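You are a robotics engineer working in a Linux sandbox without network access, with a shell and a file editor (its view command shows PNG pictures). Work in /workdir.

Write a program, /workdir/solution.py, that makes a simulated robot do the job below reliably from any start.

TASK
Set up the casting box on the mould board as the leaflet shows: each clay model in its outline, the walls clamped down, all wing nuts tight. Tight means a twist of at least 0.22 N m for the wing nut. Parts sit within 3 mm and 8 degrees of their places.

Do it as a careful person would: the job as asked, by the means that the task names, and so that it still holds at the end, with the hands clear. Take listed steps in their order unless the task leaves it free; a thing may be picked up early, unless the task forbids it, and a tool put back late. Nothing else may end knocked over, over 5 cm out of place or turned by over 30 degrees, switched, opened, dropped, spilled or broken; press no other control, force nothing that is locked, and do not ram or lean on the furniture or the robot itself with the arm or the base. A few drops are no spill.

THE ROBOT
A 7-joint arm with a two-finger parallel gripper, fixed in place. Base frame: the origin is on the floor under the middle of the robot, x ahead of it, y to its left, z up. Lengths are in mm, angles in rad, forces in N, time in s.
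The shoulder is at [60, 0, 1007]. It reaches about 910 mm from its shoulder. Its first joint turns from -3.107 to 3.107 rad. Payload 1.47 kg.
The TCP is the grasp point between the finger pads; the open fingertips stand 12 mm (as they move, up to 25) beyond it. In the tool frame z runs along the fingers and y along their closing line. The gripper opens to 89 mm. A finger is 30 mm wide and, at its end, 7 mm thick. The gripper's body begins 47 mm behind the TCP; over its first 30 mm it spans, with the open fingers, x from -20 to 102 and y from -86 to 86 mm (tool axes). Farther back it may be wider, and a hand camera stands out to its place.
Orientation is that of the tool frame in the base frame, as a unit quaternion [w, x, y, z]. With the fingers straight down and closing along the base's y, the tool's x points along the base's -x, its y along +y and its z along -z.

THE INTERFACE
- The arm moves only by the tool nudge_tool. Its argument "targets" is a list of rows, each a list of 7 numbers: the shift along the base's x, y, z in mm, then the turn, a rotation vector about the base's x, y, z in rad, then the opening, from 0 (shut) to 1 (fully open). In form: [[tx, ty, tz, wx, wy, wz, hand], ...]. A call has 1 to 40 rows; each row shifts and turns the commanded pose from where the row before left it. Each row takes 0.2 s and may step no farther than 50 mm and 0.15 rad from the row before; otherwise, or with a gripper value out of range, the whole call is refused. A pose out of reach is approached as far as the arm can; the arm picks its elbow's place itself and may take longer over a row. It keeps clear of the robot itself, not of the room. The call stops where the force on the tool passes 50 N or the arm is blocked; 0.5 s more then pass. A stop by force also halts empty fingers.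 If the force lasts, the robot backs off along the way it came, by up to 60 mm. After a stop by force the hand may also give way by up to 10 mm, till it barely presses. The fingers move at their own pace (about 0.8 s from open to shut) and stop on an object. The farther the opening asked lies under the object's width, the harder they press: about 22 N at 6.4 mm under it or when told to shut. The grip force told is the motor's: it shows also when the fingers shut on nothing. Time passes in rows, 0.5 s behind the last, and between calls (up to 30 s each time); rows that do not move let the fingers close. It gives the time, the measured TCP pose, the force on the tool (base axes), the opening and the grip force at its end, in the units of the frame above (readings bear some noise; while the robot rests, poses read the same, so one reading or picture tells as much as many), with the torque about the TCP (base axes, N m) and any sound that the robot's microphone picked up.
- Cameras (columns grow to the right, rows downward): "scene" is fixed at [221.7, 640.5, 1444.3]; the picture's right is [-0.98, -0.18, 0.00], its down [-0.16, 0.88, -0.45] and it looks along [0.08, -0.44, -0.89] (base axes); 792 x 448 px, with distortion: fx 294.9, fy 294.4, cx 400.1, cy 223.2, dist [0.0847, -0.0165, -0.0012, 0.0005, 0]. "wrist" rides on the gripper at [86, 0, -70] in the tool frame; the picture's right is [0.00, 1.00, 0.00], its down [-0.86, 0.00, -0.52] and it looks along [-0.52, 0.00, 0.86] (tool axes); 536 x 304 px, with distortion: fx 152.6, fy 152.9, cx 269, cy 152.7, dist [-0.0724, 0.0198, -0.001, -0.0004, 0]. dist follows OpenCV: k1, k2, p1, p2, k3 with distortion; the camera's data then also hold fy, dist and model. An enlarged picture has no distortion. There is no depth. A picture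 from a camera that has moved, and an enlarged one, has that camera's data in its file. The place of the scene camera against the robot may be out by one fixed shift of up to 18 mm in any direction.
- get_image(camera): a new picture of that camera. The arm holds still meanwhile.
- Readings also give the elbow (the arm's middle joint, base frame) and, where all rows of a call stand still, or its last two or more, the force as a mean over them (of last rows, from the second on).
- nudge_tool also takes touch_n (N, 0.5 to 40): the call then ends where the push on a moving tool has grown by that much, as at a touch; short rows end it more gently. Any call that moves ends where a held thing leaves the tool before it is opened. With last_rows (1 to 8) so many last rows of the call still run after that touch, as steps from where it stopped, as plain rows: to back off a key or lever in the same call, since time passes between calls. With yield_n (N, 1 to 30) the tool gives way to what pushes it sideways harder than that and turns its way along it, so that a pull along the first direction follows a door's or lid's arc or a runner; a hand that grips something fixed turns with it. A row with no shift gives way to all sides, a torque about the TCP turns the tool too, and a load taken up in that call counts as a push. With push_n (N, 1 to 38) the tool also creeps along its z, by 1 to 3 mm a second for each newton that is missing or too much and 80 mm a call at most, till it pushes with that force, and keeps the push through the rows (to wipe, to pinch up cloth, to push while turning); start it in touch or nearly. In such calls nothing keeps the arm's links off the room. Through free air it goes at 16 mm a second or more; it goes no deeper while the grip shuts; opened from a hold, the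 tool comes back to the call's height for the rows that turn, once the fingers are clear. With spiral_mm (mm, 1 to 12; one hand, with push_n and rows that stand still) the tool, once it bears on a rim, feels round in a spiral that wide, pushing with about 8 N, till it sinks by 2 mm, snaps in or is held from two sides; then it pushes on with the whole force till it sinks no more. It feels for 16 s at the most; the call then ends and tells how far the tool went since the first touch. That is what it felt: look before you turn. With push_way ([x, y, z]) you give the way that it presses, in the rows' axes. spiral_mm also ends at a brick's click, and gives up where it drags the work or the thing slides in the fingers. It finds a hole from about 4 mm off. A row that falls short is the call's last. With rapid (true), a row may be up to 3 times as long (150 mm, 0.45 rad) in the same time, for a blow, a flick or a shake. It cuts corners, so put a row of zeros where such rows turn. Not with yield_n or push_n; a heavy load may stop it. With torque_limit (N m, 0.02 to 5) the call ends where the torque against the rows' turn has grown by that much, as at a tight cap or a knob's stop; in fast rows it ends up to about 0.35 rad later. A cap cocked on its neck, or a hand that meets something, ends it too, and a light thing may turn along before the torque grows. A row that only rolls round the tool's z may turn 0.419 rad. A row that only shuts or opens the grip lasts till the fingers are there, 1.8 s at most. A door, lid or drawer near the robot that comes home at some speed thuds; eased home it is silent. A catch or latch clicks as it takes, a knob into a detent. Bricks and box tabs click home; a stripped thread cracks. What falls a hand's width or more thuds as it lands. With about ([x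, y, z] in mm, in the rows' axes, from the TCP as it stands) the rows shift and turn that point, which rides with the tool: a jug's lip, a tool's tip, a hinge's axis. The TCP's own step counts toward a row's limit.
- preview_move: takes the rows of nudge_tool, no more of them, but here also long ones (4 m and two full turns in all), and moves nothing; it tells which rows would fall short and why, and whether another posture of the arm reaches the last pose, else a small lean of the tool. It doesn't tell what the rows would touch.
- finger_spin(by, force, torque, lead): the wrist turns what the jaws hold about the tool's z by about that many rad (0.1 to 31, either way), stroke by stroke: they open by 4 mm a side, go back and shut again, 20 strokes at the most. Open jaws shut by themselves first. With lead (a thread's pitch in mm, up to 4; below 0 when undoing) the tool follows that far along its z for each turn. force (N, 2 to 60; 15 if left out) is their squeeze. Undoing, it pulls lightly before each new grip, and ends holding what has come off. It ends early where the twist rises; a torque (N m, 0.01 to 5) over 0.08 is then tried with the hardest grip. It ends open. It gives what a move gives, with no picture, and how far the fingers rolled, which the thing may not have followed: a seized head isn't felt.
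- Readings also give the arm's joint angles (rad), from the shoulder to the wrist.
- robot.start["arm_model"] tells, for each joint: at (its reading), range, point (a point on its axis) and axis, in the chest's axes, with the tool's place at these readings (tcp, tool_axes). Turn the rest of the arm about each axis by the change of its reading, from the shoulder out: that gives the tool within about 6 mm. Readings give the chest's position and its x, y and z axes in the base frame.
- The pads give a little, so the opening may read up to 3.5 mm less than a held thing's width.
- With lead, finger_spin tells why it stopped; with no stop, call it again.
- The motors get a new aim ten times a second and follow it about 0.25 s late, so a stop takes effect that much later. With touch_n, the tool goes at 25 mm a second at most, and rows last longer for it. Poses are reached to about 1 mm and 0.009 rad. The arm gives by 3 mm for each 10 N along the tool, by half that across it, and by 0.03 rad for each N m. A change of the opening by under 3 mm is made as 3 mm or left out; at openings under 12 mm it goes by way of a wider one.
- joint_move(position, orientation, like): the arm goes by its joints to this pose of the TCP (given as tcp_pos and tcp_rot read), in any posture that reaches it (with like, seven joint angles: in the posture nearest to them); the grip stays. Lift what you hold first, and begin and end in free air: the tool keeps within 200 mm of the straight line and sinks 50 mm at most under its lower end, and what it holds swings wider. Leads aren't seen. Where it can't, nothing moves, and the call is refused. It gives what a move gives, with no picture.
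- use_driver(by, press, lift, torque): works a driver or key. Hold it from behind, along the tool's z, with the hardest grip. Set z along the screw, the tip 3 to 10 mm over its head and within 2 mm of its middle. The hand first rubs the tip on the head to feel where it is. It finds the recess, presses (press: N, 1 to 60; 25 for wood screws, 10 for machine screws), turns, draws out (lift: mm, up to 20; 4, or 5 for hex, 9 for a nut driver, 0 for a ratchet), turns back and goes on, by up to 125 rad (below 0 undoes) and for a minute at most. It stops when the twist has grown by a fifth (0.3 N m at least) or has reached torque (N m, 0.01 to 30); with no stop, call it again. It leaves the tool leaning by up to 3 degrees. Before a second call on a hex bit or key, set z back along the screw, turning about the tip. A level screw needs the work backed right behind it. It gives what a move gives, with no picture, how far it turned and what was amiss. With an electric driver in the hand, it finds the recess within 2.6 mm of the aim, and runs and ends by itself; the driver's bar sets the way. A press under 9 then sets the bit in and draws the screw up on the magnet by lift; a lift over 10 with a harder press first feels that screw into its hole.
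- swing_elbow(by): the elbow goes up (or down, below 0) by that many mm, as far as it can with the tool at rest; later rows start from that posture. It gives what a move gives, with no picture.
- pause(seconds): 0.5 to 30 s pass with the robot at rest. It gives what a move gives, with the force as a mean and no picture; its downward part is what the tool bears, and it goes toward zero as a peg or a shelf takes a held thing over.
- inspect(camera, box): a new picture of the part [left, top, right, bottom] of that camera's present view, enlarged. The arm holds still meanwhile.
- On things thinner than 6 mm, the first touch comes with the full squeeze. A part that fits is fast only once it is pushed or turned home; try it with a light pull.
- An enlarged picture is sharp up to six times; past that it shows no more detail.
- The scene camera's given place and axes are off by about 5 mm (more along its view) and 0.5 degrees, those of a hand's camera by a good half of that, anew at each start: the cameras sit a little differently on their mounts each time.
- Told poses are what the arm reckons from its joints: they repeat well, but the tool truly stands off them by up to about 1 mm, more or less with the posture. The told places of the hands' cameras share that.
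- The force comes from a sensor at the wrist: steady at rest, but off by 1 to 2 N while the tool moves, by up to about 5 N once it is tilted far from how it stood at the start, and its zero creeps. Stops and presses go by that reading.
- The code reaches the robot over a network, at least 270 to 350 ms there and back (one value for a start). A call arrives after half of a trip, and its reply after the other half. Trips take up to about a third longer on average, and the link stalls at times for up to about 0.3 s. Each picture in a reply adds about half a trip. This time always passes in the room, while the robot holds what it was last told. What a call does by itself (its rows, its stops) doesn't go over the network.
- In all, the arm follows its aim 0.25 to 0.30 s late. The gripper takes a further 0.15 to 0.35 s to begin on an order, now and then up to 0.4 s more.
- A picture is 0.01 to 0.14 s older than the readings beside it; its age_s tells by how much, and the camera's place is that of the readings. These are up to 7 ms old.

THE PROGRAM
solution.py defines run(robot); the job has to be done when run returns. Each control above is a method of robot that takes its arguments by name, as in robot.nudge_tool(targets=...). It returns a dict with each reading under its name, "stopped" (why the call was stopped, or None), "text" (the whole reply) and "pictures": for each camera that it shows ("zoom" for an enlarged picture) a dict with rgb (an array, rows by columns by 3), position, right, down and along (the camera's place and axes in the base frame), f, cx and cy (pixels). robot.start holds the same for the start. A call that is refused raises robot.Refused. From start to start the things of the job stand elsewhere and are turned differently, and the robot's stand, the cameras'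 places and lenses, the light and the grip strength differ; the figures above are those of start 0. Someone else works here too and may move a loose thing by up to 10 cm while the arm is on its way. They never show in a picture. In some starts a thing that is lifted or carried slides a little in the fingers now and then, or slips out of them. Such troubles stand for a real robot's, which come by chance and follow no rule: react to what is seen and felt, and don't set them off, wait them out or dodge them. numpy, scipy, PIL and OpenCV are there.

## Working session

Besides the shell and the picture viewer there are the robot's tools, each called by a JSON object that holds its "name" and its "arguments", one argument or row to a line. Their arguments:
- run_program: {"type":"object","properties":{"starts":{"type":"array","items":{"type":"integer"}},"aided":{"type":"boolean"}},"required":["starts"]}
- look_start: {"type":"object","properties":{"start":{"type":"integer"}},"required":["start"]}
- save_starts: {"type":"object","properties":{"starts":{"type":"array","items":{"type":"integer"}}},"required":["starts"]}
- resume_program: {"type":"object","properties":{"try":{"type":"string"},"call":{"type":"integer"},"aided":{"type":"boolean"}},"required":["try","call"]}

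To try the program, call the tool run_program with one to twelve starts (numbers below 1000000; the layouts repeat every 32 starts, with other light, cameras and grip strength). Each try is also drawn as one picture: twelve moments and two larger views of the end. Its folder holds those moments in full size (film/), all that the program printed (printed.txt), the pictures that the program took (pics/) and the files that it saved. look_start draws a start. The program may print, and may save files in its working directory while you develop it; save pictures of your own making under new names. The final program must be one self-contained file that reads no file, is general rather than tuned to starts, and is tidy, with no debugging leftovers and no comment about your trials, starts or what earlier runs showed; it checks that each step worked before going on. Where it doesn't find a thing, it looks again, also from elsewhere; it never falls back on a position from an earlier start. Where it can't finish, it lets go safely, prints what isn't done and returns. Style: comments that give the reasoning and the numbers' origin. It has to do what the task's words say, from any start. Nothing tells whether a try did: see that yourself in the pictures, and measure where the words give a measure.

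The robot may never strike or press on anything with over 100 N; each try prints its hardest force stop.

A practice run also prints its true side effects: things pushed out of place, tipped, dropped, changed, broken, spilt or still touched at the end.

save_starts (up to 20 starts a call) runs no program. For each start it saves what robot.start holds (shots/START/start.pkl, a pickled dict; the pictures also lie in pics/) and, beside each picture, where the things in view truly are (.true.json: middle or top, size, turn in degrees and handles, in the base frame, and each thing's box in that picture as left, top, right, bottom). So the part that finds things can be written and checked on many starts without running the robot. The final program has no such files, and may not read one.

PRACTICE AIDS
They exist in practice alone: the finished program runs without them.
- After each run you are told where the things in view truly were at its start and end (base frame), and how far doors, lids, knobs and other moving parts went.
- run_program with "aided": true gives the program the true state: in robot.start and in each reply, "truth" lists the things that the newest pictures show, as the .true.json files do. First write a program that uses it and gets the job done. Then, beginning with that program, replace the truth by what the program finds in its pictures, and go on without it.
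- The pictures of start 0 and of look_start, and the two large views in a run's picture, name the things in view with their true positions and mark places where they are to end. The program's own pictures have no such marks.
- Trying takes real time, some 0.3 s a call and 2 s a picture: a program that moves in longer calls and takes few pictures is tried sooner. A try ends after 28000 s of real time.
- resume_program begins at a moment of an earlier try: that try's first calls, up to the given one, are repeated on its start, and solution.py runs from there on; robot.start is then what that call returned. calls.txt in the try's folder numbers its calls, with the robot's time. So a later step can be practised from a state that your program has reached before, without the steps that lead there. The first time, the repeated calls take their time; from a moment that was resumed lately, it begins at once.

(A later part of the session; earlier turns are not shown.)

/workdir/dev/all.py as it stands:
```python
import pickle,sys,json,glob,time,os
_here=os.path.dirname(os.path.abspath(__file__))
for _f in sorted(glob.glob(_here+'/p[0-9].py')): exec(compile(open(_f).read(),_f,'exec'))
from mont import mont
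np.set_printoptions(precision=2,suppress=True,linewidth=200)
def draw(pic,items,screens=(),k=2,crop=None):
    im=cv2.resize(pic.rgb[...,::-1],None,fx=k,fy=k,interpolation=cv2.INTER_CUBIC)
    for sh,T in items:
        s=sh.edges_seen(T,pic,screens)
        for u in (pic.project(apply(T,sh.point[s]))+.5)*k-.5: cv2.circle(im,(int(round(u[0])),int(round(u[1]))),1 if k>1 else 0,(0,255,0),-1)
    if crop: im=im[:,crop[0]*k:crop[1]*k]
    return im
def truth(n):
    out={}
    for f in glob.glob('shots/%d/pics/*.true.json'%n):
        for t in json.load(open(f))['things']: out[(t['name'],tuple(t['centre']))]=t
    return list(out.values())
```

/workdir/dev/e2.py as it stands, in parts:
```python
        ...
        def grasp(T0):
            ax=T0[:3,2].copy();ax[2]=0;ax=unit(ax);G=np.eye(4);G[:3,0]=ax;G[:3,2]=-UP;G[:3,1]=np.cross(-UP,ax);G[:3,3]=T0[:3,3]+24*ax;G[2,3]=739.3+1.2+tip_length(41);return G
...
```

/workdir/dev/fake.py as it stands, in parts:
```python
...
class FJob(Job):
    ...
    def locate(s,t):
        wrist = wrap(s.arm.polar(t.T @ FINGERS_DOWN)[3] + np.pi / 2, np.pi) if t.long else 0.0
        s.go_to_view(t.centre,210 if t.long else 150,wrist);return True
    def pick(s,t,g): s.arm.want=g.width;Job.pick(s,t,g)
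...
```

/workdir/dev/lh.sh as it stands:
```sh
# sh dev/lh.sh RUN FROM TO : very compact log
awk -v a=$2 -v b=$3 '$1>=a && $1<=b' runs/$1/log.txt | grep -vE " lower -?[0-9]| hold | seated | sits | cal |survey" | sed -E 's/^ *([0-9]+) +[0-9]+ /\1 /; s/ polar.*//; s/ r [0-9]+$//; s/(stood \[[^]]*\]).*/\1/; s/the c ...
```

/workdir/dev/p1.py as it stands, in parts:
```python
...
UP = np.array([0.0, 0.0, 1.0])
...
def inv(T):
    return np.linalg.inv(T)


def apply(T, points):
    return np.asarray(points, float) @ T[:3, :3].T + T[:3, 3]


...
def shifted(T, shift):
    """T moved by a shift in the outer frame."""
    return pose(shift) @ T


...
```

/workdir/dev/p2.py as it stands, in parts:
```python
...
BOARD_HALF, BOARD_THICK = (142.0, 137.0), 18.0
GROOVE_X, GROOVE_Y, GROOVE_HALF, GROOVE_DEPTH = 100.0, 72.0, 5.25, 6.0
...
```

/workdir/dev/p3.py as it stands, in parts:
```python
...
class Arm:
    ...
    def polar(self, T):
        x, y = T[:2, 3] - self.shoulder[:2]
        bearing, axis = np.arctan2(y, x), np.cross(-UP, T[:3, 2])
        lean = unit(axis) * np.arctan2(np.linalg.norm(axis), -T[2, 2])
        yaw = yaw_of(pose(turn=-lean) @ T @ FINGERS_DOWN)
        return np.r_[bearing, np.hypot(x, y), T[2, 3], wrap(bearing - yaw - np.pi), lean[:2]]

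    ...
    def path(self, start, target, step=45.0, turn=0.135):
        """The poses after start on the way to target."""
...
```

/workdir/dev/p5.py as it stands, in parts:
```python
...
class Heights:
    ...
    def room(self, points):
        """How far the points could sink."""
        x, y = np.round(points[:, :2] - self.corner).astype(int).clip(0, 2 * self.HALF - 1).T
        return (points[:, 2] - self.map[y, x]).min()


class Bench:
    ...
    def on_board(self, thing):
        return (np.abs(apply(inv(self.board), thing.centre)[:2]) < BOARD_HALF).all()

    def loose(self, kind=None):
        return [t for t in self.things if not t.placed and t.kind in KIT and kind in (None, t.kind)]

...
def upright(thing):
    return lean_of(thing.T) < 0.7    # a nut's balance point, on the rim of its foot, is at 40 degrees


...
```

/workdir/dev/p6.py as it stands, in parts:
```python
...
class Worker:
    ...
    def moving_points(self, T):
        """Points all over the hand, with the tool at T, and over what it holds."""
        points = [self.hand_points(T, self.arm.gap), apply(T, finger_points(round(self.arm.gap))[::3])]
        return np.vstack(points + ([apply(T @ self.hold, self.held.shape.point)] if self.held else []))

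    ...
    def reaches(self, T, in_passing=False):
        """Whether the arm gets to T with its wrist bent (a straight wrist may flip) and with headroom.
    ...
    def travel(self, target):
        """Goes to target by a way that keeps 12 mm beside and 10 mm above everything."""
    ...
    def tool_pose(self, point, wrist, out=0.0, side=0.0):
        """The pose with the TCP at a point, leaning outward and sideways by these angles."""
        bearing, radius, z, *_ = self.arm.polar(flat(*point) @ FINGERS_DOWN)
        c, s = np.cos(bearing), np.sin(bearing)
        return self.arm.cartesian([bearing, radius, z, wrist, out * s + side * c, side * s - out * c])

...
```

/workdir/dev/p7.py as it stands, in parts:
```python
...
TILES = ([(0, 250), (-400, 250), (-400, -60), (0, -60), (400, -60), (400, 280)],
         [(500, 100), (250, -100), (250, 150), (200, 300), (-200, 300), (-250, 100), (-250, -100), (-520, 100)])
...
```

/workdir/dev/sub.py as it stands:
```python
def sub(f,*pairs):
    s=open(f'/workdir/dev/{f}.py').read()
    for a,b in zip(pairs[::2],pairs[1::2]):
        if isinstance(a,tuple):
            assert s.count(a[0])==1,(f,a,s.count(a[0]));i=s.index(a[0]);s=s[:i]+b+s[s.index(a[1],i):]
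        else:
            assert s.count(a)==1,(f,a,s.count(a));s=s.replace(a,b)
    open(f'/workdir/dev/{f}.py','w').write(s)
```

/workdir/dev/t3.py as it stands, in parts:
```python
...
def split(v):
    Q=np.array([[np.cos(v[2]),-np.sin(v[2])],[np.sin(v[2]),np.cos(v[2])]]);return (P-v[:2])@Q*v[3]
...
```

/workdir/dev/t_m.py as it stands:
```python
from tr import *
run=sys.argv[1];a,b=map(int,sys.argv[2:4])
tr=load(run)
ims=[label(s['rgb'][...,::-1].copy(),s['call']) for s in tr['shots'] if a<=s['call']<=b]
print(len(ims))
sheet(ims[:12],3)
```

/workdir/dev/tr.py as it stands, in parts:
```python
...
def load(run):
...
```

View /tmp/m.png

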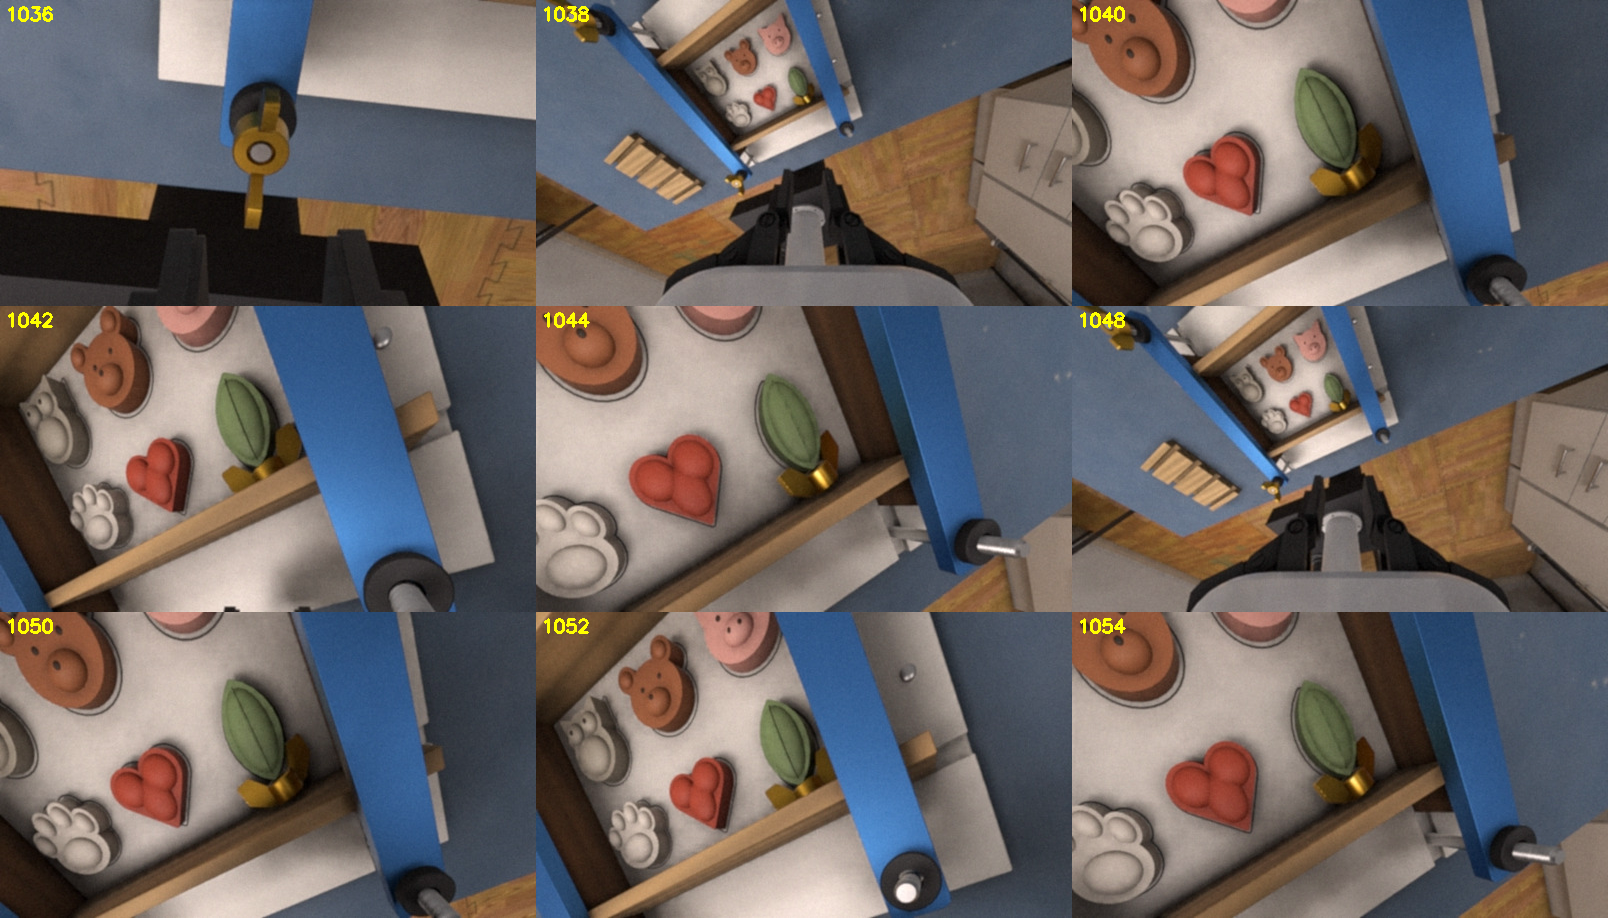

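```bash
cd /workdir && cat > dev/t_land.py <<'E'
"""where dropped small parts ended, in the board frame"""
import glob,re,numpy as np,collections
out=collections.defaultdict(list)
for f in sorted(glob.glob('runs/*/log.txt')):
    L=open(f).read().split('\n');B=None
    for i,l in enumerate(L):
        m=re.search(r' cal .*\] \[\s*([-\d.]+)\s+([-\d.]+)\s+([-\d.]+)\s*\] ([-\d.]+)$',l)
        if m: B=list(map(float,m.groups()))
        m=re.search(r'FAILED the (nut|washer) slipped',l)
        if m and B:
            k=m.group(1);nat=not any('CHAOS drop' in x for x in L[i-2:i])
            nxt=[x for x in L[i:i+40] if f'locate {k}' in x]
            ex=[j for j in range(i,min(i+60,len(L)-1)) if 'examine' in L[j] and f'locate {k} True' in L[j+1]]
            if not ex: out[k,nat].append((f[5:16],None));continue
            p=np.array(re.search(r'\[(.*?)\]',L[ex[0]+1]).group(1).split(),float)
            z=complex(p[0]-B[0],p[1]-B[1])*np.exp(-1j*np.radians(B[3]))
            out[k,nat].append((f[5:16],(round(z.real),round(z.imag))))
for k,v in out.items():
    print(k,len(v),'unknown',sum(p is None for _,p in v))
    print('  in box',[(r,p) for r,p in v if p and abs(p[0])<96 and abs(p[1])<68])
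    print('  on board',[(r,p) for r,p in v if p and abs(p[0])<145 and abs(p[1])<140 and not(abs(p[0])<96 and abs(p[1])<68)])
    print('  else',[p for r,p in v if p and not( abs(p[0])<145 and abs(p[1])<140)])
E
python3 dev/t_land.py; sh dev/lh.sh 040_start80 1020 1050; python3 - <<'E'
import sys; sys.path.insert(0,'/workdir/dev')
from tr import *
for r in sorted(glob.glob('runs/040*')+glob.glob('runs/034*')+glob.glob('runs/033*')):
    s=pickle.load(open(r+'/trace.pkl','rb'))['states']['survey'];B=s['B'];g=s['ground'].astype(np.float32)
    print(r,[round(cv2.pointPolygonTest(g,tuple(map(float,apply(B,(x,y,0))[:2])),True)) for x,y in ((-100,-118),(0,-118),(100,-118))],[(k[:3],apply(inv(B),T[:3,3])[:2].round().astype(int).tolist()) for k,T,_ in s['things'] if k in('nut','washer','tub','leaflet')])
E
```

```text
('nut', True) 32 unknown 26
  in box []
  on board []
  else [(369, -150), (246, -103), (-31, 189), (308, 197), (417, 40), (351, -106)]
('washer', True) 3 unknown 2
  in box [('040_start75', (-30, 27))]
  on board []
  else []
('washer', False) 72 unknown 41
  in box [('031_start65', (33, -37)), ('031_start65', (33, -43)), ('031_start68', (-42, -2)), ('040_start75', (-26, 6))]
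  on board [('031_start70', (58, -90)), ('034_start76', (-31, -95)), ('040_start80', (-54, 102))]
  else [(296, -14), (197, 167), (-19, 155), (177, 56), (431, -31), (-40, 183), (170, -23), (149, 179), (178, -109), (350, 10), (322, 141), (363, 22), (154, 149), (316, 9), (418, 195), (145, 100), (172, -10), (170, 12), (-20, 155), (169, -1), (180, 66), (426, 68), (182, 138), (289, 180)]
('nut', False) 79 unknown 41
  in box [('040_start79', (62, -56)), ('040_start80', (-44, -53)), ('040_start80', (-44, -53))]
  on board [('031_start70', (-70, 120)), ('031_start70', (125, -23)), ('033_start69', (140, -70)), ('033_start69', (140, -70)), ('040_start79', (-21, 104))]
  else [(274, -47), (249, 81), (356, 137), (200, 82), (211, -56), (334, 133), (183, -168), (294, -79), (294, -79), (294, -79), (304, 66), (249, 131), (238, -95), (199, 111), (265, 1), (262, -5), (234, 169), (234, 169), (208, -62), (267, 106), (279, 147), (292, 139), (429, 62), (11, 147), (11, 147), (11, 147), (308, 197), (308, 197), (232, -31), (232, -31)]
1022 pick nut w 41 gap 40 play 7.0
1029 stood [721 -65 751]
1031 locate nut True [718 -65 751] moved 3.1 lean 0 merit [1.15, 0.55]
1036 pick nut w 16 gap 16 play 7.0
1038 CHAOS drop nut row 34 at [-78 -94 123]
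1039 FAILED the nut slipped out of the fingers
1050 examine [342. 273. 827.] False sups ['0.42/132', '0.42/132', '0.42/53', '0.41/53'] cov 0.31
runs/033_start69 [87, 87, 86] [('lea', [-11, 355]), ('tub', [401, 378]), ('nut', [229, -35]), ('nut', [184, 184]), ('nut', [199, -157]), ('nut', [104, -152]), ('was', [172, -72]), ('was', [253, 113]), ('was', [-23, 195]), ('was', [369, 2])]
runs/034_start71 [87, 87, 86] [('lea', [51, 348]), ('tub', [401, 379]), ('nut', [40, 143]), ('nut', [242, 125]), ('nut', [150, 159]), ('nut', [391, 176]), ('was', [188, -169]), ('was', [328, -156]), ('was', [433, 88]), ('was', [29, 218])]
runs/034_start72 [86, 87, 87] [('lea', [-2, 355]), ('tub', [400, 379]), ('nut', [148, -168]), ('nut', [7, 200]), ('nut', [281, 119]), ('nut', [526, 66]), ('was', [201, -59]), ('was', [429, 73]), ('was', [-30, 212]), ('was', [333, 227])]
runs/034_start73 [92, 92, 92] [('lea', [2, 374]), ('tub', [401, 379]), ('nut', [17, 211]), ('nut', [519, -78]), ('nut', [204, -109]), ('nut', [202, 135]), ('was', [91, 156]), ('was', [333, 77]), ('was', [217, 81]), ('was', [-74, 185])]
runs/034_start74 [86, 87, 86] [('lea', [37, 346]), ('tub', [401, 379]), ('nut', [356, -150]), ('nut', [212, 45]), ('nut', [305, 246]), ('nut', [232, 129]), ('was', [291, 120]), ('was', [265, -144]), ('was', [309, 189]), ('was', [-59, -163])]
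runs/034_start75 [86, 87, 86] [('lea', [-44, 364]), ('tub', [400, 380]), ('nut', [388, -34]), ('nut', [249, 65]), ('nut', [226, -65]), ('nut', [139, 186]), ('was', [358, 210]), ('was', [519, -34]), ('was', [451, -78]), ('was', [-5, 191])]
runs/034_start76 [86, 87, 87] [('lea', [-89, 336]), ('tub', [401, 378]), ('nut', [199, 57]), ('nut', [471, 82]), ('nut', [280, 171]), ('nut', [216, 187]), ('was', [154, 183]), ('was', [175, -108]), ('was', [-77, 170]), ('was', [350, -163])]
runs/040_start71 [87, 87, 86] [('lea', [51, 347]), ('tub', [401, 378]), ('nut', [40, 143]), ('nut', [391, 176]), ('nut', [150, 159]), ('nut', [242, 125]), ('was', [29, 218]), ('was', [188, -169]), ('was', [328, -155]), ('was', [432, 88])]
runs/040_start75 [86, 87, 87] [('lea', [-44, 364]), ('tub', [401, 379]), ('nut', [226, -65]), ('nut', [389, -34]), ('nut', [249, 65]), ('nut', [140, 186]), ('was', [358, 210]), ('was', [520, -34]), ('was', [451, -78]), ('was', [-5, 191])]
runs/040_start77 [86, 87, 87] [('lea', [53, 370]), ('tub', [401, 379]), ('nut', [197, -94]), ('nut', [35, 210]), ('nut', [312, 55]), ('nut', [491, 81]), ('was', [430, 229]), ('was', [244, 144]), ('was', [301, 137]), ('was', [480, -85])]
runs/040_start78 [87, 87, 86] [('lea', [17, 376]), ('tub', [401, 378]), ('nut', [419, -157]), ('nut', [269, 84]), ('nut', [105, 183]), ('nut', [149, 115]), ('was', [149, 215]), ('was', [264, -7]), ('was', [180, -71]), ('was', [-16, 177])]
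runs/040_start79 [90, 92, 93] [('lea', [14, 373]), ('tub', [402, 377]), ('nut', [350, 256]), ('nut', [248, -1]), ('nut', [303, 143]), ('nut', [165, 38]), ('was', [91, 201]), ('was', [191, -84]), ('was', [457, 98]), ('was', [380, 58])]
runs/040_start80 [87, 87, 86] [('lea', [-3, 363]), ('tub', [401, 378]), ('nut', [319, -117]), ('nut', [88, 190]), ('nut', [172, 183]), ('nut', [541, -31]), ('was', [340, 211]), ('was', [314, 42]), ('was', [208, 105]), ('was', [187, -129])]
```

```bash
cd /workdir && grep -h "pick nut" runs/0[23]*/log.txt runs/040*/log.txt | awk '{print $6,$8}' | awk '{printf "%d/%d\n",$1,$2}' | sort | uniq -c | sort -k2 | tr '\n' ';'; echo; grep -H "jaws shut.*nut" runs/0[234]*/log.txt | cut -c6-100 | head -40; cat dev/t_loc.py | head -40
```

```text
      2 15/16;    196 16/16;      1 16/3;      3 18/15;      8 18/16;      2 18/18;      7 18/19;     43 18/20;      1 20/16;      1 20/17;      1 20/19;      6 20/20;      1 20/22;      1 22/19;    206 41/40;     33 41/41;      1 42/26;      1 42/28;      6 42/41;      8 42/42;
022_start2/log.txt: 706 1576   FAILED the jaws shut to 16 mm, the nut measures 20
022_start2/log.txt: 786 1801   FAILED the jaws shut to 14 mm, the nut measures 42
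022_start2/log.txt: 798 1827   FAILED the jaws shut to 16 mm, the nut measures 20
027_start35/log.txt: 908 1816   FAILED the jaws shut to 20 mm, the nut measures 42
034_start71/log.txt: 609 1544   FAILED the jaws shut to 11 mm, the nut measures 18
040_start71/log.txt: 589 1518   FAILED the jaws shut to 11 mm, the nut measures 18
040_start71/log.txt: 609 1572   FAILED the jaws shut to 20 mm, the nut measures 43
040_start71/log.txt: 709 1820   FAILED the jaws shut to 11 mm, the nut measures 20
040_start71/log.txt: 730 1873   FAILED the jaws shut to 11 mm, the nut measures 18
040_start71/log.txt: 750 1926   FAILED the jaws shut to 11 mm, the nut measures 18
040_start71/log.txt: 770 1982   FAILED the jaws shut to 11 mm, the nut measures 42
040_start71/log.txt: 791 2035   FAILED the jaws shut to 11 mm, the nut measures 18
040_start71/log.txt: 811 2092   FAILED the jaws shut to 12 mm, the nut measures 43
040_start71/log.txt: 811 2092 CHAOS LOST nut the jaws shut to 12 mm, the nut measures 43
040_start80/log.txt:1075 2770   FAILED the jaws shut to 0 mm, the nut measures 27
"""python3 dev/t_loc.py RUN... : replays the recorded locates; prints those that disagree with the truth"""
from tr import *
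NAME={'long wall':'long mould','short wall':'short mould'}
class Out(Exception): pass
class RJ(Job):
    def __init__(s,st,shots):
        s.bench=bench_of(st);s.c=st['c'];s.shots=shots;s.n=0
        class A:
            def polar(a,T): return np.zeros(6)
        s.arm=A()
    def go_to_view(s,*a,**k): pass
    def look(s,p):
        if s.n>=len(s.shots): raise Out
        s.n+=1;return pic_of(s.shots[s.n-1],s.c)
_find=Search.find;M=[]
def _f(s,*a,**k):
    r=_find(s,*a,**k);M.extend((round(float(x[0]),2),round(apply(x[1],SHAPES[a[0]].middle)[2]),round(np.degrees(lean_of(x[1])))) for x in r);return r
Search.find=_f
def cases(run):
    tr=load(run);L=tr['locates']
    for i,(call,idx,st) in enumerate(L):
        nxt=L[i+1][0] if i+1<len(L) else 1e9
        shots=[];last=call
        for s in tr['shots']:
            if call<s['call']<=nxt and not s['kind'] and s['call']-last<=4 and len(shots)<4: shots.append(s);last=s['call']
        if shots: yield call,idx,st,shots
if __name__=='__main__':
  for run in sys.argv[1:]:
    n=0;t0=time.time()
    for call,idx,st,shots in cases(run):
        j=RJ(st,shots);t=j.bench.things[idx];M.clear();T0=t.T.copy();n+=1
        try: r=j.locate(t)
        except Out: r='out' if np.allclose(T0,t.T) else 'wide'
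        tru=[x for s in shots for x in (s.get('truth') or []) if NAME.get(t.kind,t.kind) in x['name']]
        x=min(tru,key=lambda x:np.linalg.norm(t.centre-x['centre'])) if tru else None
        lean=np.degrees(lean_of(t.T));d=np.linalg.norm(t.centre-x['centre']) if x else 0
        dt=abs(lean-x['tilt']) if x else 0
        if t.kind in('washer','bar'): dt=min(dt,abs(180-lean-x['tilt'])) if x else 0
        if r in(False,'out') or d>4.5 or dt>12 or t.askew: print(run,call,t.kind,r,'ASKEW'*t.askew,j.n,len(shots),t.centre.round(),round(lean),x and (x['centre'],x['tilt']),sorted(set(M))[::-1][:3])
    print(run,n,'%.0fs'%(time.time()-t0))
```

```bash
cd /workdir && for r in 78 71 80; do grep -B3 -A2 "fell short" runs/040_start$r/log.txt | cut -c1-210 | head -42; echo; done
```

```text
 349  952 == installed short wall
 351  955 locate bar True [412.7 673.9 746.3] moved 0.2 lean 0 merit [1.1, 0.68] r 761
 354  965   ! nudge_tool {}  ['out of reach, approached as far as the arm can: row 1 (row 1: the arm is stretched; short by 4.0 mm and 0.017 rad)'] gap 36.0 F [-0.2, -0.5, 0.5]
 354  965   FAILED the arm fell short
 365  989   examine [413. 674. 746.] True sups ['1.00/172', '1.00/172', '1.00/8', '1.00/8', '0.75/172', '0.75/172', '0.64/8', '0.64/8', '1.00/172', '1.00/172', '1.00/8', '1.00/8'] cov 0.94
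 365  989 locate bar True [412.2 673.2 745.1] moved 2.1 lean 8 ASKEW merit [1.35, 1.13] r 760
--
 477 1295 == installed washer
 480 1302 locate washer True [674.7 392.9 744.3] moved 0.6 lean 0 merit [1.27, 0.74] r 730
 483 1313   ! nudge_tool {}  ['out of reach, approached as far as the arm can: row 1 (row 1: the arm is stretched; short by 5.0 mm and 0.0 rad)'] gap 33.6 F [0.0, -1.7, 0.6]
 483 1313   FAILED the arm fell short
 493 1332   examine [675. 393. 744.] True sups ['0.95/179', '0.95/179', '0.95/1', '0.95/1', '0.90/178', '0.90/178', '0.90/2', '0.90/2'] cov 0.78
 493 1332 locate washer True [674.8 393.  744.3] moved 0.1 lean 0 merit [1.27, 1.21] r 730
 496 1341  review True
 500 1359   ! nudge_tool {}  ['out of reach, approached as far as the arm can: row 2 (row 2: the arm is stretched; short by 7.0 mm and 0.052 rad)'] gap 34.5 F [-0.1, -1.2, 0.5]
 500 1359   FAILED the arm fell short
 504 1368 locate washer True [494.1 169.5 744.3] moved 0.4 lean 0 merit [1.28, 0.65] r 466
 508 1376  review True
--
 613 1615   examine [674. 393. 744.] True sups ['0.92/179', '0.92/179', '0.91/1', '0.91/1', '0.90/178', '0.90/178', '0.90/2', '0.90/2'] cov 0.78
 613 1615 locate washer True [674.6 392.9 744.3] moved 0.2 lean 0 merit [1.27, 1.26] r 730
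 616 1629   ! nudge_tool {}  ['out of reach, approached as far as the arm can: row 1 (row 1: the arm is stretched; short by 5.0 mm and 0.0 rad)'] gap 33.9 F [-0.2, -1.3, 0.2]
 616 1629   FAILED the arm fell short
 621 1639   FAILED the arm fell short
 626 1647   examine [675. 393. 744.] True sups ['0.94/177', '0.94/177', '0.93/3', '0.93/3', '0.93/178', '0.93/178', '0.94/2', '0.94/2'] cov 0.77
 626 1647 locate washer True [674.7 393.1 744.3] moved 0.2 lean 0 merit [1.27, 1.26] r 730
 629 1656  review True
 633 1673   ! nudge_tool {}  ['out of reach, approached as far as the arm can: row 2 (row 2: the arm is stretched; short by 8.0 mm and 0.052 rad)'] gap 33.9 F [-0.2, -1.3, 0.3]
 633 1673   FAILED the arm fell short
 644 1696   examine [566. 299. 769.] False sups ['0.41/88', '0.41/88', '0.42/92', '0.42/92', '0.27/107', '0.27/107', '0.34/70', '0.34/70'] cov 0.02
 650 1712   examine [461. 190. 744.] False sups ['0.59/101', '0.59/101', '0.53/79', '0.53/79'] cov 0.06
--
 657 1730 locate washer True [674.7 392.9 744.3] moved 0.2 lean 0 merit [1.28, 1.21] r 730
 660 1739  review True
 664 1752   ! nudge_tool {}  ['out of reach, approached as far as the arm can: row 1 (row 1: the arm is stretched; short by 5.0 mm and 0.0 rad)'] gap 33.6 F [0.0, -0.6, 0.0]
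 664 1752   FAILED the arm fell short
 674 1771   examine [675. 393. 744.] True sups ['0.96/178', '0.96/178', '0.96/2', '0.96/2', '0.98/1', '0.98/1', '0.97/179', '0.97/179'] cov 0.79
 674 1771 locate washer True [674.8 392.8 744.3] moved 0.1 lean 0 merit [1.27, 1.23] r 730
 677 1780  review True
 681 1797   ! nudge_tool {}  ['out of reach, approached as far as the arm can: row 2 (row 2: the arm is stretched; short by 7.0 mm and 0.052 rad)'] gap 33.6 F [-0.3, -0.7, 0.2]
 681 1797   FAILED the arm fell short
 687 1811   ! nudge_tool {}  ['out of reach, approached as far as the arm can: row 1 (row 1: the arm is stretched; short by 3.0 mm and 0.052 rad)'] gap 41.7 F [-0.3, -1.3, 0.0]

 286  749 == installed bar
 288  753 locate washer True [627.4 444.8 744.1] moved 0.4 lean 0 merit [1.25, 0.71] r 721
 292  765   ! nudge_tool {}  ['out of reach, approached as far as the arm can: row 2 (row 2: the arm is stretched; short by 4.0 mm and 0.035 rad)'] gap 36.5 F [-0.4, 0.1, -0.5]
 292  765   FAILED the arm fell short
 303  788   examine [626. 445. 744.] True sups ['0.93/179', '0.93/179', '0.93/1', '0.93/1', '0.90/178', '0.90/178', '0.89/2', '0.89/2'] cov 0.80
 303  788 locate washer True [627.4 444.8 744.1] moved 0.0 lean 0 merit [1.28, 1.13] r 721
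 306  797  review True
 310  810   ! nudge_tool {}  ['out of reach, approached as far as the arm can: row 2 (row 2: the arm is stretched; short by 3.0 mm and 0.035 rad)'] gap 35.7 F [0.0, 0.1, -0.1]
 310  810   FAILED the arm fell short
 315  822 locate washer True [466.   58.9 744.1] moved 0.4 lean 0 merit [1.27, 0.72] r 410
 319  829  review True
--
 763 1956  review True
 770 1982   FAILED the jaws shut to 11 mm, the nut measures 42
 776 1995   ! nudge_tool {}  ['out of reach, approached as far as the arm can: row 1 (row 1: the arm is stretched; short by 3.0 mm and 0.017 rad)'] gap 62.7 F [1.4, -0.9, -0.2]
 776 1995   FAILED the arm fell short
 781 2003   examine [863. 135. 748.] True sups ['0.35/89', '0.35/89', '0.83/90', '0.83/90', '0.35/90', '0.35/89', '0.71/90', '0.71/90', '0.39/88', '0.39/88', '0.84/90', '0.84/90'] cov 0.70
 781 2003 locate nut True [862.7 135.2 748.1] moved 9.5 lean 90 merit [1.27, 1.18] r 814
 784 2015  review True
 791 2035   FAILED the jaws shut to 11 mm, the nut measures 18
 796 2048   ! nudge_tool {}  ['out of reach, approached as far as the arm can: row 1 (row 1: the arm is stretched; short by 5.0 mm and 0.035 rad)'] gap 38.4 F [1.1, -1.0, -1.0]
 796 2048   FAILED the arm fell short
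 801 2056   examine [865. 130. 748.] True sups ['0.36/91', '0.35/91', '0.89/90', '0.89/90', '0.34/91', '0.35/91', '0.74/90', '0.74/90', '0.35/91', '0.35/91', '0.90/90', '0.90/90'] cov 0.70
 801 2056 locate nut True [865.4 130.  748.1] moved 5.9 lean 90 merit [1.26, 1.19] r 816

 627 1657    truth [749.0, 199.0, 744.0] 180 [740.0, 748.0]
 630 1666  review True
 634 1677   ! nudge_tool {}  ['out of reach, approached as far as the arm can: row 2 (row 2: the arm is stretched; short by 5.0 mm and 0.0 rad)'] gap 36.1 F [-0.3, 0.3, 0.2]
 634 1677   FAILED the arm fell short
 644 1694   examine [749. 199. 745.] True sups ['0.98/179', '0.98/179', '0.98/1', '0.98/1', '0.99/179', '0.99/179', '0.98/1', '0.98/1'] cov 0.69
 644 1694 locate washer True [749.1 199.2 744.8] moved 0.2 lean 0 merit [1.29, 1.29] r 717
 644 1694    truth [749.0, 199.0, 744.0] 180 [740.0, 748.0]
 648 1705  review True
 652 1716   ! nudge_tool {}  ['out of reach, approached as far as the arm can: row 2 (row 2: the arm is stretched; short by 5.0 mm and 0.0 rad)'] gap 36.1 F [-0.3, 0.7, 0.2]
 652 1716   FAILED the arm fell short
 656 1724 locate washer True [506.6 436.3 751.8] moved 13.0 lean 90 merit [1.14, 0.6] r 624
 656 1724    truth [507.0, 436.0, 751.0] 90 [739.0, 763.0]
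--
 715 1864 locate washer True [749.1 199.4 744.8] moved 0.2 lean 0 merit [1.29, 1.27] r 717
 715 1864    truth [749.0, 199.0, 744.0] 180 [740.0, 748.0]
 719 1877   ! nudge_tool {}  ['out of reach, approached as far as the arm can: row 2 (row 2: the arm is stretched; short by 4.0 mm and 0.0 rad)'] gap 36.1 F [-0.6, 0.2, 0.7]
 719 1877   FAILED the arm fell short
 729 1895   examine [749. 199. 745.] True sups ['0.97/179', '0.97/179', '0.96/1', '0.96/1', '0.96/180', '0.96/180', '0.96/0', '0.96/0'] cov 0.69
 729 1895 locate washer True [749.2 199.2 744.8] moved 0.2 lean 0 merit [1.29, 1.28] r 717
 729 1895    truth [749.0, 199.0, 744.0] 180 [740.0, 748.0]
 732 1904  review True
 736 1914   ! nudge_tool {}  ['out of reach, approached as far as the arm can: row 2 (row 2: the arm is stretched; short by 6.0 mm and 0.0 rad)'] gap 36.3 F [-0.6, 0.3, 1.0]
 736 1914   FAILED the arm fell short
 746 1932   examine [749. 199. 745.] True sups ['0.96/179', '0.96/179', '0.97/1', '0.97/1', '0.95/179', '0.95/179', '0.95/1', '0.95/1'] cov 0.69
 746 1932 locate washer True [749.3 199.1 744.8] moved 0.2 lean 0 merit [1.29, 1.29] r 718
 746 1932    truth [749.0, 199.0, 744.0] 180 [740.0, 748.0]
 749 1942  review True
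 753 1952   ! nudge_tool {}  ['out of reach, approached as far as the arm can: row 2 (row 2: the arm is stretched; short by 6.0 mm and 0.0 rad)'] gap 36.3 F [-0.8, 0.2, 1.3]
 753 1952   FAILED the arm fell short
 764 1972   examine [749. 199. 745.] True sups ['0.96/179', '0.96/179', '0.96/1', '0.96/1', '0.96/180', '0.96/180', '0.96/0', '0.96/0'] cov 0.70
 764 1972 locate washer True [749.1 199.3 744.8] moved 0.3 lean 0 merit [1.29, 1.28] r 717
```

```bash
cd /workdir && sed -n '631,636p' runs/040_start80/calls.txt | cut -c1-600; ls runs/040_start80; grep -c "fell short" runs/02[5-9]*/log.txt runs/03*/log.txt runs/04*/log.txt | grep -v ":0" | tr '\n' ' '; echo; grep -hA1 "locate.* r 7[0-9][0-9]" runs/026*/log.txt runs/027*/log.txt runs/040*/log.txt | grep -v "^--" | paste - - | sed -E 's/^ *[0-9]+ +[0-9]+ locate //; s/True.* r /r /; s/\t *[0-9]+ +[0-9]+//; s/nudge_tool.*stretched;//; s/pick [a-z]+ w .*polar//' | grep -v truth | cut -c1-80 | sort -k3 | awk '{printf "%s | ",$0}'
```

```text
631 1670.3 s nudge_tool
632 1673.8 s nudge_tool
633 1675.3 s joint_move
634 1676.9 s nudge_tool
635 1678.6 s nudge_tool
636 1680.1 s nudge_tool
calls.txt
film
film.png
log.txt
pics
printed.txt
solution.py
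trace.pkl
runs/027_start33/log.txt:3 runs/027_start34/log.txt:3 runs/028_start40/log.txt:1 runs/028_start43/log.txt:1 runs/030_start48/log.txt:5 runs/030_start50/log.txt:1 runs/034_start72/log.txt:2 runs/034_start74/log.txt:2 runs/034_start76/log.txt:4 runs/040_start71/log.txt:4 runs/040_start75/log.txt:2 runs/040_start78/log.txt:10 runs/040_start80/log.txt:5 
 283  690  [-0.02, 0.09, -0.34] J3 0.05 locate nut r 727 |  534 1466  [-0.07, -0.14, -0.15] J3 0.01 locate bar r 778 |  488 1284  [-0.1, 0.0, 0.0] J3 0.27 locate nut r 757 |  914 2016  [-0.39, 0.14, -0.14] J3 0.19 locate heart r 719 |  111  269  [-0.81, -0.0, 0.0] J3 0.14 locate heart r 745 |  783 1529  [-1.07, -0.0, -0.0] J3 0.33 locate washer r 720 |  464  961  [-1.11, 0.5, 0.02] J3 0.49 locate owl r 703 |   82  220  [-1.17, -0.0, 0.0] J3 0.26 locate washer r 769 |  695 1420  [-1.25, -0.0, -0.0] J3 0.09 locate owl r 700 |  224  522  [-1.25, -0.0, -0.0] J3 0.20 locate leaf r 768 |  517 1167  [-1.42, 0.11, -0.09] J3 0.13 locate washer r 756 |  715 1572  [0.0, -0.0, -0.2] J3 -0.04 locate nut r 741 |  315  731  [0.02, 0.06, -0.34] J3 -0.09 locate bar r 721 |   76  214  [0.19, -0.04, -0.5] J3 -0.09 locate bar r 704 |   39  118  [0.69, 0.0, 0.0] J3 -0.24 locate bar r 721 |  516 1390  [0.7, -0.19, -0.05] J3 -0.23 locate paw r 710 |  201  493  [0.91, 0.0, 0.0] J3 0.07 locate pig r 705 |  250  612  [0.94, -0.06, -0.35] J3 -0.20 locate washer r 759 |  502 1126  [1.88, 0.0, 0.0] J3 -0.28 locate bar r 770 |  450  926  [1.96, 0.0, 0.0] J3 -0.13 locate bar r 783 |  626 1422  [2.04, 0.25, -0.43] J3 0.00 locate bar r 705 |  306  729  [2.38, 0.07, -0.34] J3 -0.03 locate bar r 704 |  240  508  [2.47, 0.18, -0.08] J3 -0.26 locate pig r 797 | 1003 2569  review True	 | washer r 700  [-0.08, -0.0, 0.0] J3 0.04 | bar r 700  [-1.04, -0.0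, -0.0] J3 0.03 | owl r 703  [0.07, -0.0, 0.0] J3 0.06 | bar r 705  [-1.19, -0.0, -0.0] J3 0.10 | bar r 706  [-1.19, -0.0, -0.0] J3 -0.07 | nut r 706  review True | bar r 707  [2.21, 0.0, 0.0] J3 -0.22 | bar r 707  [2.21, 0.0, 0.0] J3 -0.22 | owl r 708  [1.34, 0.0, 0.0] J3 -0.09 | paw r 711  [-0.12, -0.0, 0.0] J3 -0.05 | washer r 720  review True | washer r 721   !  short by 4.0 mm and 0.035 rad)'] gap 36.5 F [-0.4, 0.1, -0.5] | washer r 721  [-2.43, -0.0, -0.0] J3 0.08 | washer r 721  [-2.7, 0.0, -0.0] J3 0.50 | washer r 721  review True | washer r 729  [0.22, -0.0, 0.0] J3 -0.08 | washer r 730   !  short by 5.0 mm and 0.0 rad)'] gap 33.6 F [0.0, -1.7, 0.6] | washer r 730   !  short by 5.0 mm and 0.0 rad)'] gap 33.9 F [-0.2, -1.3, 0.2] | washer r 730  review True | washer r 730  review True | washer r 730  review True | washer r 730  review True | washer r 730  review True | nut r 732 | washer r 735  [-0.02, -0.15, -0.13] J3 -0.02 | washer r 735  [-0.02, -0.15, -0.13] J3 -0.14 | bar r 735  review True | washer r 740  [0.52, -0.01, -0.2] J3 -0.05 | washer r 756  [0.1, 0.04, -0.2] J3 -0.02 | washer r 756  [0.17, 0.03, -0.2] J3 -0.15 | bar r 761   !  short by 4.0 mm and 0.017 rad)'] gap 36.0 F [-0.2, -0.5, 0.5] | bar r 761  [-1.47, 0.11, -0.08] J3 0.01 | bar r 762  [-1.16, 0.26, 0.24] J3 0.17 | washer r 764  [-0.01, 0.03, -0.35] J3 -0.02 | washer r 764  [-0.01, 0.03, -0.35] J3 -0.05 | washer r 769  [-0.0, 0.09, -0.34] J3 0.01 | nut r 786  [0.77, -0.49, -0.1] J3 -0.36 | nut r 786  review True | heart r 792  [-0.53, 0.33, -0.38] J3 0.00 | heart r 792  [-0.53, 0.33, -0.38] J3 0.21 | nut False [ 768.6 -114.1  766.8] moved 0.0 lean 90 merit [1.14, 1.14] r 718 surv | nut False [ 777.4 -110.6  766.8] moved 0.0 lean 90 merit [1.19, 1.17] r 726 loca | 
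```

```bash
cd /workdir && python3 - <<'E'
import sys; sys.path.insert(0,'dev')
from sub import sub
sub('p6','''            if all(map(free, poses)) and all(self.reaches(T, in_passing=True) for T in poses[::4]):
''','''            corners = [start for start, _ in legs[1:]]
            if all(map(free, poses)) and all(self.reaches(T, in_passing=True) for T in corners + poses[::4]):
''')
sub('p5','''        self.least, self.margin = width - 4, 2    # the narrowest sound grip, and the least room beside a finger
''','''        self.least, self.margin = width - 4, 2    # the narrowest grip that will do, and the least room beside a finger
''','''                    grasps[-1].least, grasps[-1].margin = 3.0, 0
''','''                    grasps[-1].margin = 0
''')
sub('p8','''        self.held, self.hold = thing, grasp.hold
''','''        self.held, self.hold = thing, grasp.hold
        thing.askew = thing.askew or self.width < grasp.width - 4    # it has turned as the jaws shut
''','''            if best:
                self.pick(thing, best[0])
''','''            if best:
                best[0].least = 3.0    # any hold will do for this
                self.pick(thing, best[0])
''','''    def seat(self, goal):
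''','''    def skirt_box(self, target):
        """Carries a small part to its stud's row round the box: if it fell in, the jaws might not get it out."""
        arm, board, heights = self.arm, self.bench.board, self.bench.heights(12, self.held)
        way = apply(inv(board), [T[:3, 3] for T in arm.path(arm.aim, target, 14)])
        if (np.abs(way[:, :2]) < (GROOVE_X, GROOVE_Y + 20)).all(1).any():
            (x, y, z), (goal_x, row, _) = way[[0, -1]]
            side = np.sign(x + goal_x) * (BOARD_HALF[0] + 40)
            for corner in [(side, y, z)] * bool(x / side < 1) + [(side, row, z)]:
                T = self.tool_pose(apply(board, corner), arm.polar(target)[3])
                with contextlib.suppress(NoWay):
                    self.travel(shifted(T, UP * max(0, 12 - heights.room(self.moving_points(T)))))

    def seat(self, goal):
''','''        for attempt in range(3):
            if attempt and "wall" in kind:''','''        if kind in ("washer", "nut"):
            self.skirt_box(goal @ inv(self.hold))
        for attempt in range(3):
            if attempt and "wall" in kind:''')
sub('p7',('''            # What lies on the board is in the way.''','''                if self.locate(thing):'''),'''            for thing in sorted(bench.loose(kind), key=rank)[:1]:
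''','''        bench, surveys = self.bench, list(TILES)
''','''        bench, surveys = self.bench, list(TILES)

        def rank(thing):
            """What has been missed twice waits for its fellows; what has fallen may be in their way, and goes first."""
            return (len(thing.bad_grasps) // 2, not thing.askew, not bench.on_board(thing), not upright(thing),
                    np.linalg.norm(thing.centre - near))

''')
E
cat dev/fake.py; cat dev/fake2.py | head -50; cat dev/fake3.py | head -40
```

```text
"""python3 dev/fake.py a b : planning only, with a perfect robot, on mixed layouts"""
from tr import *
LAY=[]
for f in sorted(glob.glob('runs/*/trace.pkl')):
    if os.path.basename(os.path.dirname(f))>='028' and os.path.basename(os.path.dirname(f))<'032':
        st=pickle.load(open(f,'rb'))['states'].get('survey')
        if st and len(st['things'])>=21:
            th=[(k,inv(st['B'])@T) for k,T,_ in st['things']]
            if not any(k=='tub' for k,_ in th): th.append(('tub',flat(401,379,-18)))
            LAY.append((f.split('/')[1],th,[inv(st['B'])@T for T in st['rack']]))
BO=pickle.load(open('dev/boards.pkl','rb'))
class FArm(Arm):
    want=None;n=0
    def call(s,c,**k):
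        s.stopped=None
        if c=='joint_move': return
        T=s.aim
        for r in k['targets']:
            assert np.linalg.norm(r[:3])<=50 and np.linalg.norm(r[3:6])<=(0.419 if np.linalg.norm(r[3:5])<1e-3 and np.linalg.norm(r[:3])<2 else 0.15),r
            T=stepped(T,np.array(r[:6]),np.eye(3));s.n+=1
        s.T=T;s.gap=max(r[6]*FULL_GAP,s.want if r[6]==0 else 0)
class FJob(Job):
    def __init__(s,r):
        Job.__init__(s,r);s.arm=FArm(r);s.arm.joints[2]=0;s.log=[]
    def look(s,p): return None
    def find(s,k,n):
        s.last=s.bench.loose(k)[0];s.last=Job.find(s,k,n);return s.last
    def locate(s,t):
        wrist = wrap(s.arm.polar(t.T @ FINGERS_DOWN)[3] + np.pi / 2, np.pi) if t.long else 0.0
        s.go_to_view(t.centre,210 if t.long else 150,wrist);return True
    def pick(s,t,g): s.arm.want=g.width;Job.pick(s,t,g)
    def set_aside(s): s.log.append('aside '+s.held.kind);Job.set_aside(s)
    def measure_hold(s): pass
    def shove(s,t): s.arm.want=0;r=Job.shove(s,t);s.log.append(f'shove {t.kind} {r}');return r
    def sits(s,*a): return True
    def lower(s,T,step,touch,*a):
        up={2.5:25,3:4,7:4}.get(touch,0);return Job.lower(s,shifted(T,UP*up),step,touch,*a)+up
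    def screw_on(s,p):
        nut=s.bench.part_at('nut',p);s.arm.want=16;s.arm.set_gap(52);s.travel(shifted(s.grip_nut(nut),UP*32));s.lower(s.grip_nut(nut),4,4);s.regrip(nut);s.turn_nut(nut,33,.4);s.release(8);return True
    def tighten(s,p,*a):
        nut=s.bench.part_at('nut',p);s.arm.set_gap(52);s.travel(shifted(s.grip_nut(nut),UP*32));s.lower(s.grip_nut(nut),4,4);s.regrip(nut);s.turn_nut(nut,1,.4);s.release(8);return True
import builtins
builtins.print,_p=lambda *a,**k:None if str(a[0]).startswith('Trying') else _p(*a,**k),print
for i in (range(*map(int,sys.argv[1:3])) if sys.argv[1]!='-' else map(int,sys.argv[2:])):
    n=i%20;name,th,rack=LAY[(i*7+i//20)%len(LAY)]
    if i>=1000: name,th,rack=LAY[i-1000];n=int(name.split('start')[1])%32
    class R: pass
    r=R();r.start=pickle.load(open(f'shots/{n}/start.pkl','rb'));r.Refused=KeyError
    j=FJob(r);B=BO[n][0];yaw=yaw_of(B)
    if np.cos(yaw+1.18)<0: yaw+=np.pi
    B=flat(*B[:2,3],758,yaw);j.bench=Bench(B,j.arm.shoulder);t0=time.time()
    try:
        j.arm.T=j.arm.aim=j.view_pose(B[:3,3],215,0,-.15 if j.reaches(j.view_pose(B[:3,3],215,0,-.15)) else 0)
        for x,y in TILES[0]+TILES[1]:
            try: j.go_to_view((B@flat(x,y,-18))[:3,3],300,out=.36)
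            except NoWay: j.log.append(f'tile {x} {y}')
        for k,T in th: j.bench.things.append(Thing(k,B@T))
        j.bench.extend(apply(B,np.c_[rect(-600,600,-200,490),np.zeros(4)]))
        j.bench.rack=[(RACK,B@T) for T in rack]
        j.assemble(MODELS);j.persist(j.review);j.assemble(KIT);j.clamp();j.persist(j.review);res='ok'
    except Failed as e:
        t=j.last;res='FAILED '+str(e)+str((t.kind,round(j.arm.radius(t.centre)),apply(inv(B),t.centre).round().tolist(),round(np.degrees(yaw_of(inv(B)@t.T)))))
        h=j.bench.heights(1);im=cv2.cvtColor((255-((h.map-740)>1)*60-(h.map-740).clip(0,150)).astype(np.uint8),cv2.COLOR_GRAY2BGR)
        cv2.circle(im,tuple((t.centre[:2]-h.corner).astype(int)),30,(0,0,255),3);cv2.imwrite(f'/tmp/fail{i}.png',label(cv2.resize(im[400:1900,900:][::-1],None,fx=.3,fy=.3,interpolation=cv2.INTER_AREA),i))
    print(i,n,name,res,j.log[:8],'rows',j.arm.n,'%.0fs'%(time.time()-t0),flush=True)
"""planning only: fallen parts"""
src=open('dev/fake.py').read();exec(src[:src.index('for i in (range')])
FJob.lift=lambda s,t,g:(setattr(s.arm,'want',g.width),Job.lift(s,t,g))
def _su(s,t,g): s.log.append('tip '+t.kind);Job.stand_up(s,t,g)
FJob.stand_up=_su
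for i in range(*map(int,sys.argv[1:3])):
    name,th,rack=LAY[i%len(LAY)];n=int(name.split('start')[1])%32;rng=np.random.default_rng(i)
    class R: pass
    r=R();r.start=pickle.load(open(f'shots/{n}/start.pkl','rb'));r.Refused=KeyError
    j=FJob(r);B=BO[n][0];yaw=yaw_of(B)
    if np.cos(yaw+1.18)<0: yaw+=np.pi
    B=flat(*B[:2,3],758,yaw);j.bench=b=Bench(B,j.arm.shoulder);t0=time.time()
    j.arm.T=j.arm.aim=j.view_pose(B[:3,3],215,0,-.15 if j.reaches(j.view_pose(B[:3,3],215,0,-.15)) else 0)
    for k,T in th: b.things.append(Thing(k,B@T))
    b.extend(apply(B,np.c_[rect(-600,600,-200,490),np.zeros(4)]))
    b.rack=[(RACK,B@T) for T in rack]
    try:
        m=b.loose(list(MODELS)[i%6])[0];m.T=m.T@pose((0,0,17),(0,np.pi,0))
        j.assemble(MODELS)
        for kind in ('long wall','short wall'):
            j.persist(j.install,kind,KIT[kind][0])
            w=b.loose(kind)[0];h=b.heights(3,w)
            for _ in range(3000):
                p=w.centre+(B[:3,3]-w.centre)*rng.random()+rng.normal(0,60,3)
                T=flat(*p[:2],740,rng.random()*6.3)@FALLEN[kind][0].T
                if h.room(apply(T,w.shape.point))>-1 and b.on_table([p],0): w.T=T;break
            else: j.log.append('noplace')
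            j.log.append('r %.0f'%j.arm.radius(w.centre))
            j.persist(j.install,kind,KIT[kind][1])
        res='ok'
    except Failed as e: res='FAILED '+str(e)
    print(i,n,name,res,j.log[:12],'%.0fs'%(time.time()-t0),flush=True)
"""fake2 with a trace of the slow steps"""
src2=open('dev/fake2.py').read();i2=src2.index('for i in range(*');exec(src2[:i2])
def _tw(name):
    f=getattr(FJob,name)
    def g(s,*a,**k):
        t0=time.time();r='EXC'
        try: r=f(s,*a,**k);return r
        except Failed as e: r=e;raise
        finally:
            t=s.last;_p(name,t.kind,round(s.arm.radius(t.centre)),apply(inv(s.bench.board),t.centre).round(),round(np.degrees(lean_of(t.T))),r if not isinstance(r,np.ndarray) else '','%.0fs'%(time.time()-t0),flush=True)
    setattr(FJob,name,g)
for n in ('fetch','go_to_spot','stand_up'): _tw(n)
exec(src2[i2:])
```

```bash
cd /workdir && python3 - <<'E'
import sys; sys.path.insert(0,'dev')
from sub import sub
sub('p8','''                with contextlib.suppress(NoWay):
                    self.travel(shifted(T, UP * max(0, 12 - heights.room(self.moving_points(T)))))
''','''                T = shifted(T, UP * max(0, 12 - heights.room(self.moving_points(T))))
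                if self.reaches(T):
                    with contextlib.suppress(NoWay):
                        self.travel(T)
''')
E
export OMP_NUM_THREADS=1 OPENBLAS_NUM_THREADS=1; (timeout 560 python3 dev/fake.py 1000 1012 > /tmp/f1.txt 2>&1 &); timeout 560 python3 dev/fake.py 1012 1024 > /tmp/f2.txt 2>&1; sleep 5; cat /tmp/f1.txt /tmp/f2.txt | cut -c1-220
```

```text
1000 8 028_start40 ok ['aside owl', 'aside bar', 'aside nut'] rows 4657 12s
1001 9 028_start41 ok ['shove owl True', 'aside nut'] rows 4581 13s
1002 10 028_start42 ok ['aside bar', 'aside nut'] rows 4577 14s
1003 11 028_start43 ok ['aside bar', 'aside bar', 'aside washer'] rows 4737 26s
1004 12 029_start44 ok ['aside leaf', 'aside bar'] rows 4538 16s
1005 13 029_start45 ok ['aside washer'] rows 4438 23s
1006 14 029_start46 ok ['aside paw', 'aside heart', 'aside bar', 'aside nut'] rows 4695 30s
1007 15 029_start47 ok ['aside nut', 'aside nut'] rows 4638 20s
1012 0 030_start64 ok ['aside leaf', 'aside bar', 'aside washer', 'aside nut', 'aside nut'] rows 4821 28s
1013 1 030_start65 ok ['aside heart', 'aside bar'] rows 4568 17s
1014 1 031_start65 ok ['aside heart'] rows 4449 18s
1015 2 031_start66 ok ['aside heart', 'aside bar', 'aside nut', 'aside nut'] rows 4753 20s
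1016 3 031_start67 ok ['aside pig', 'aside leaf', 'aside nut'] rows 4550 25s
1017 4 031_start68 ok ['aside leaf', 'aside nut'] rows 4625 17s
1018 5 031_start69 ok ['shove nut True', 'aside nut'] rows 4510 15s
1019 6 031_start70 ok ['aside bar', 'aside nut', 'aside nut'] rows 4629 18s
Traceback (most recent call last):
  File "/workdir/dev/fake.py", line 46, in <module>
    if i>=1000: name,th,rack=LAY[i-1000];n=int(name.split('start')[1])%32
                             ~~~^^^^^^^^
IndexError: list index out of range
```

```bash
cd /workdir && sleep 60; cat /tmp/f1.txt | tail -5 | cut -c1-220; export OMP_NUM_THREADS=1 OPENBLAS_NUM_THREADS=1; (timeout 2400 python3 dev/fake.py 0 80 > /tmp/f3.txt 2>&1 &); sh dev/lh.sh 034_start72 190 245; python3 dev/t_m.py 034_start72 200 216
```

```text
1006 14 029_start46 ok ['aside paw', 'aside heart', 'aside bar', 'aside nut'] rows 4695 30s
1007 15 029_start47 ok ['aside nut', 'aside nut'] rows 4638 20s
1008 16 030_start48 ok ['aside washer', 'aside nut'] rows 4505 30s
1009 17 030_start49 ok ['aside pig', 'aside nut', 'aside nut', 'aside nut'] rows 4728 24s
1010 18 030_start50 ok ['aside leaf', 'aside bar', 'aside nut', 'aside nut'] rows 4773 16s
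209 examine [273. 353. 765.] False sups [] cov None
215 examine [376. 362. 765.] False sups ['0.00/77', '0.00/77', '0.00/103', '0.00/103'] cov 0.13
224 examine [306. 360. 765.] False sups ['0.41/92', '0.46/89', '0.39/88', '0.44/90'] cov 0.05
227 locate pig False [376 362 764] moved 0.0 lean 0 ASKEW merit [0.77, 0.77]
244 FAILED the arm fell short
9
```

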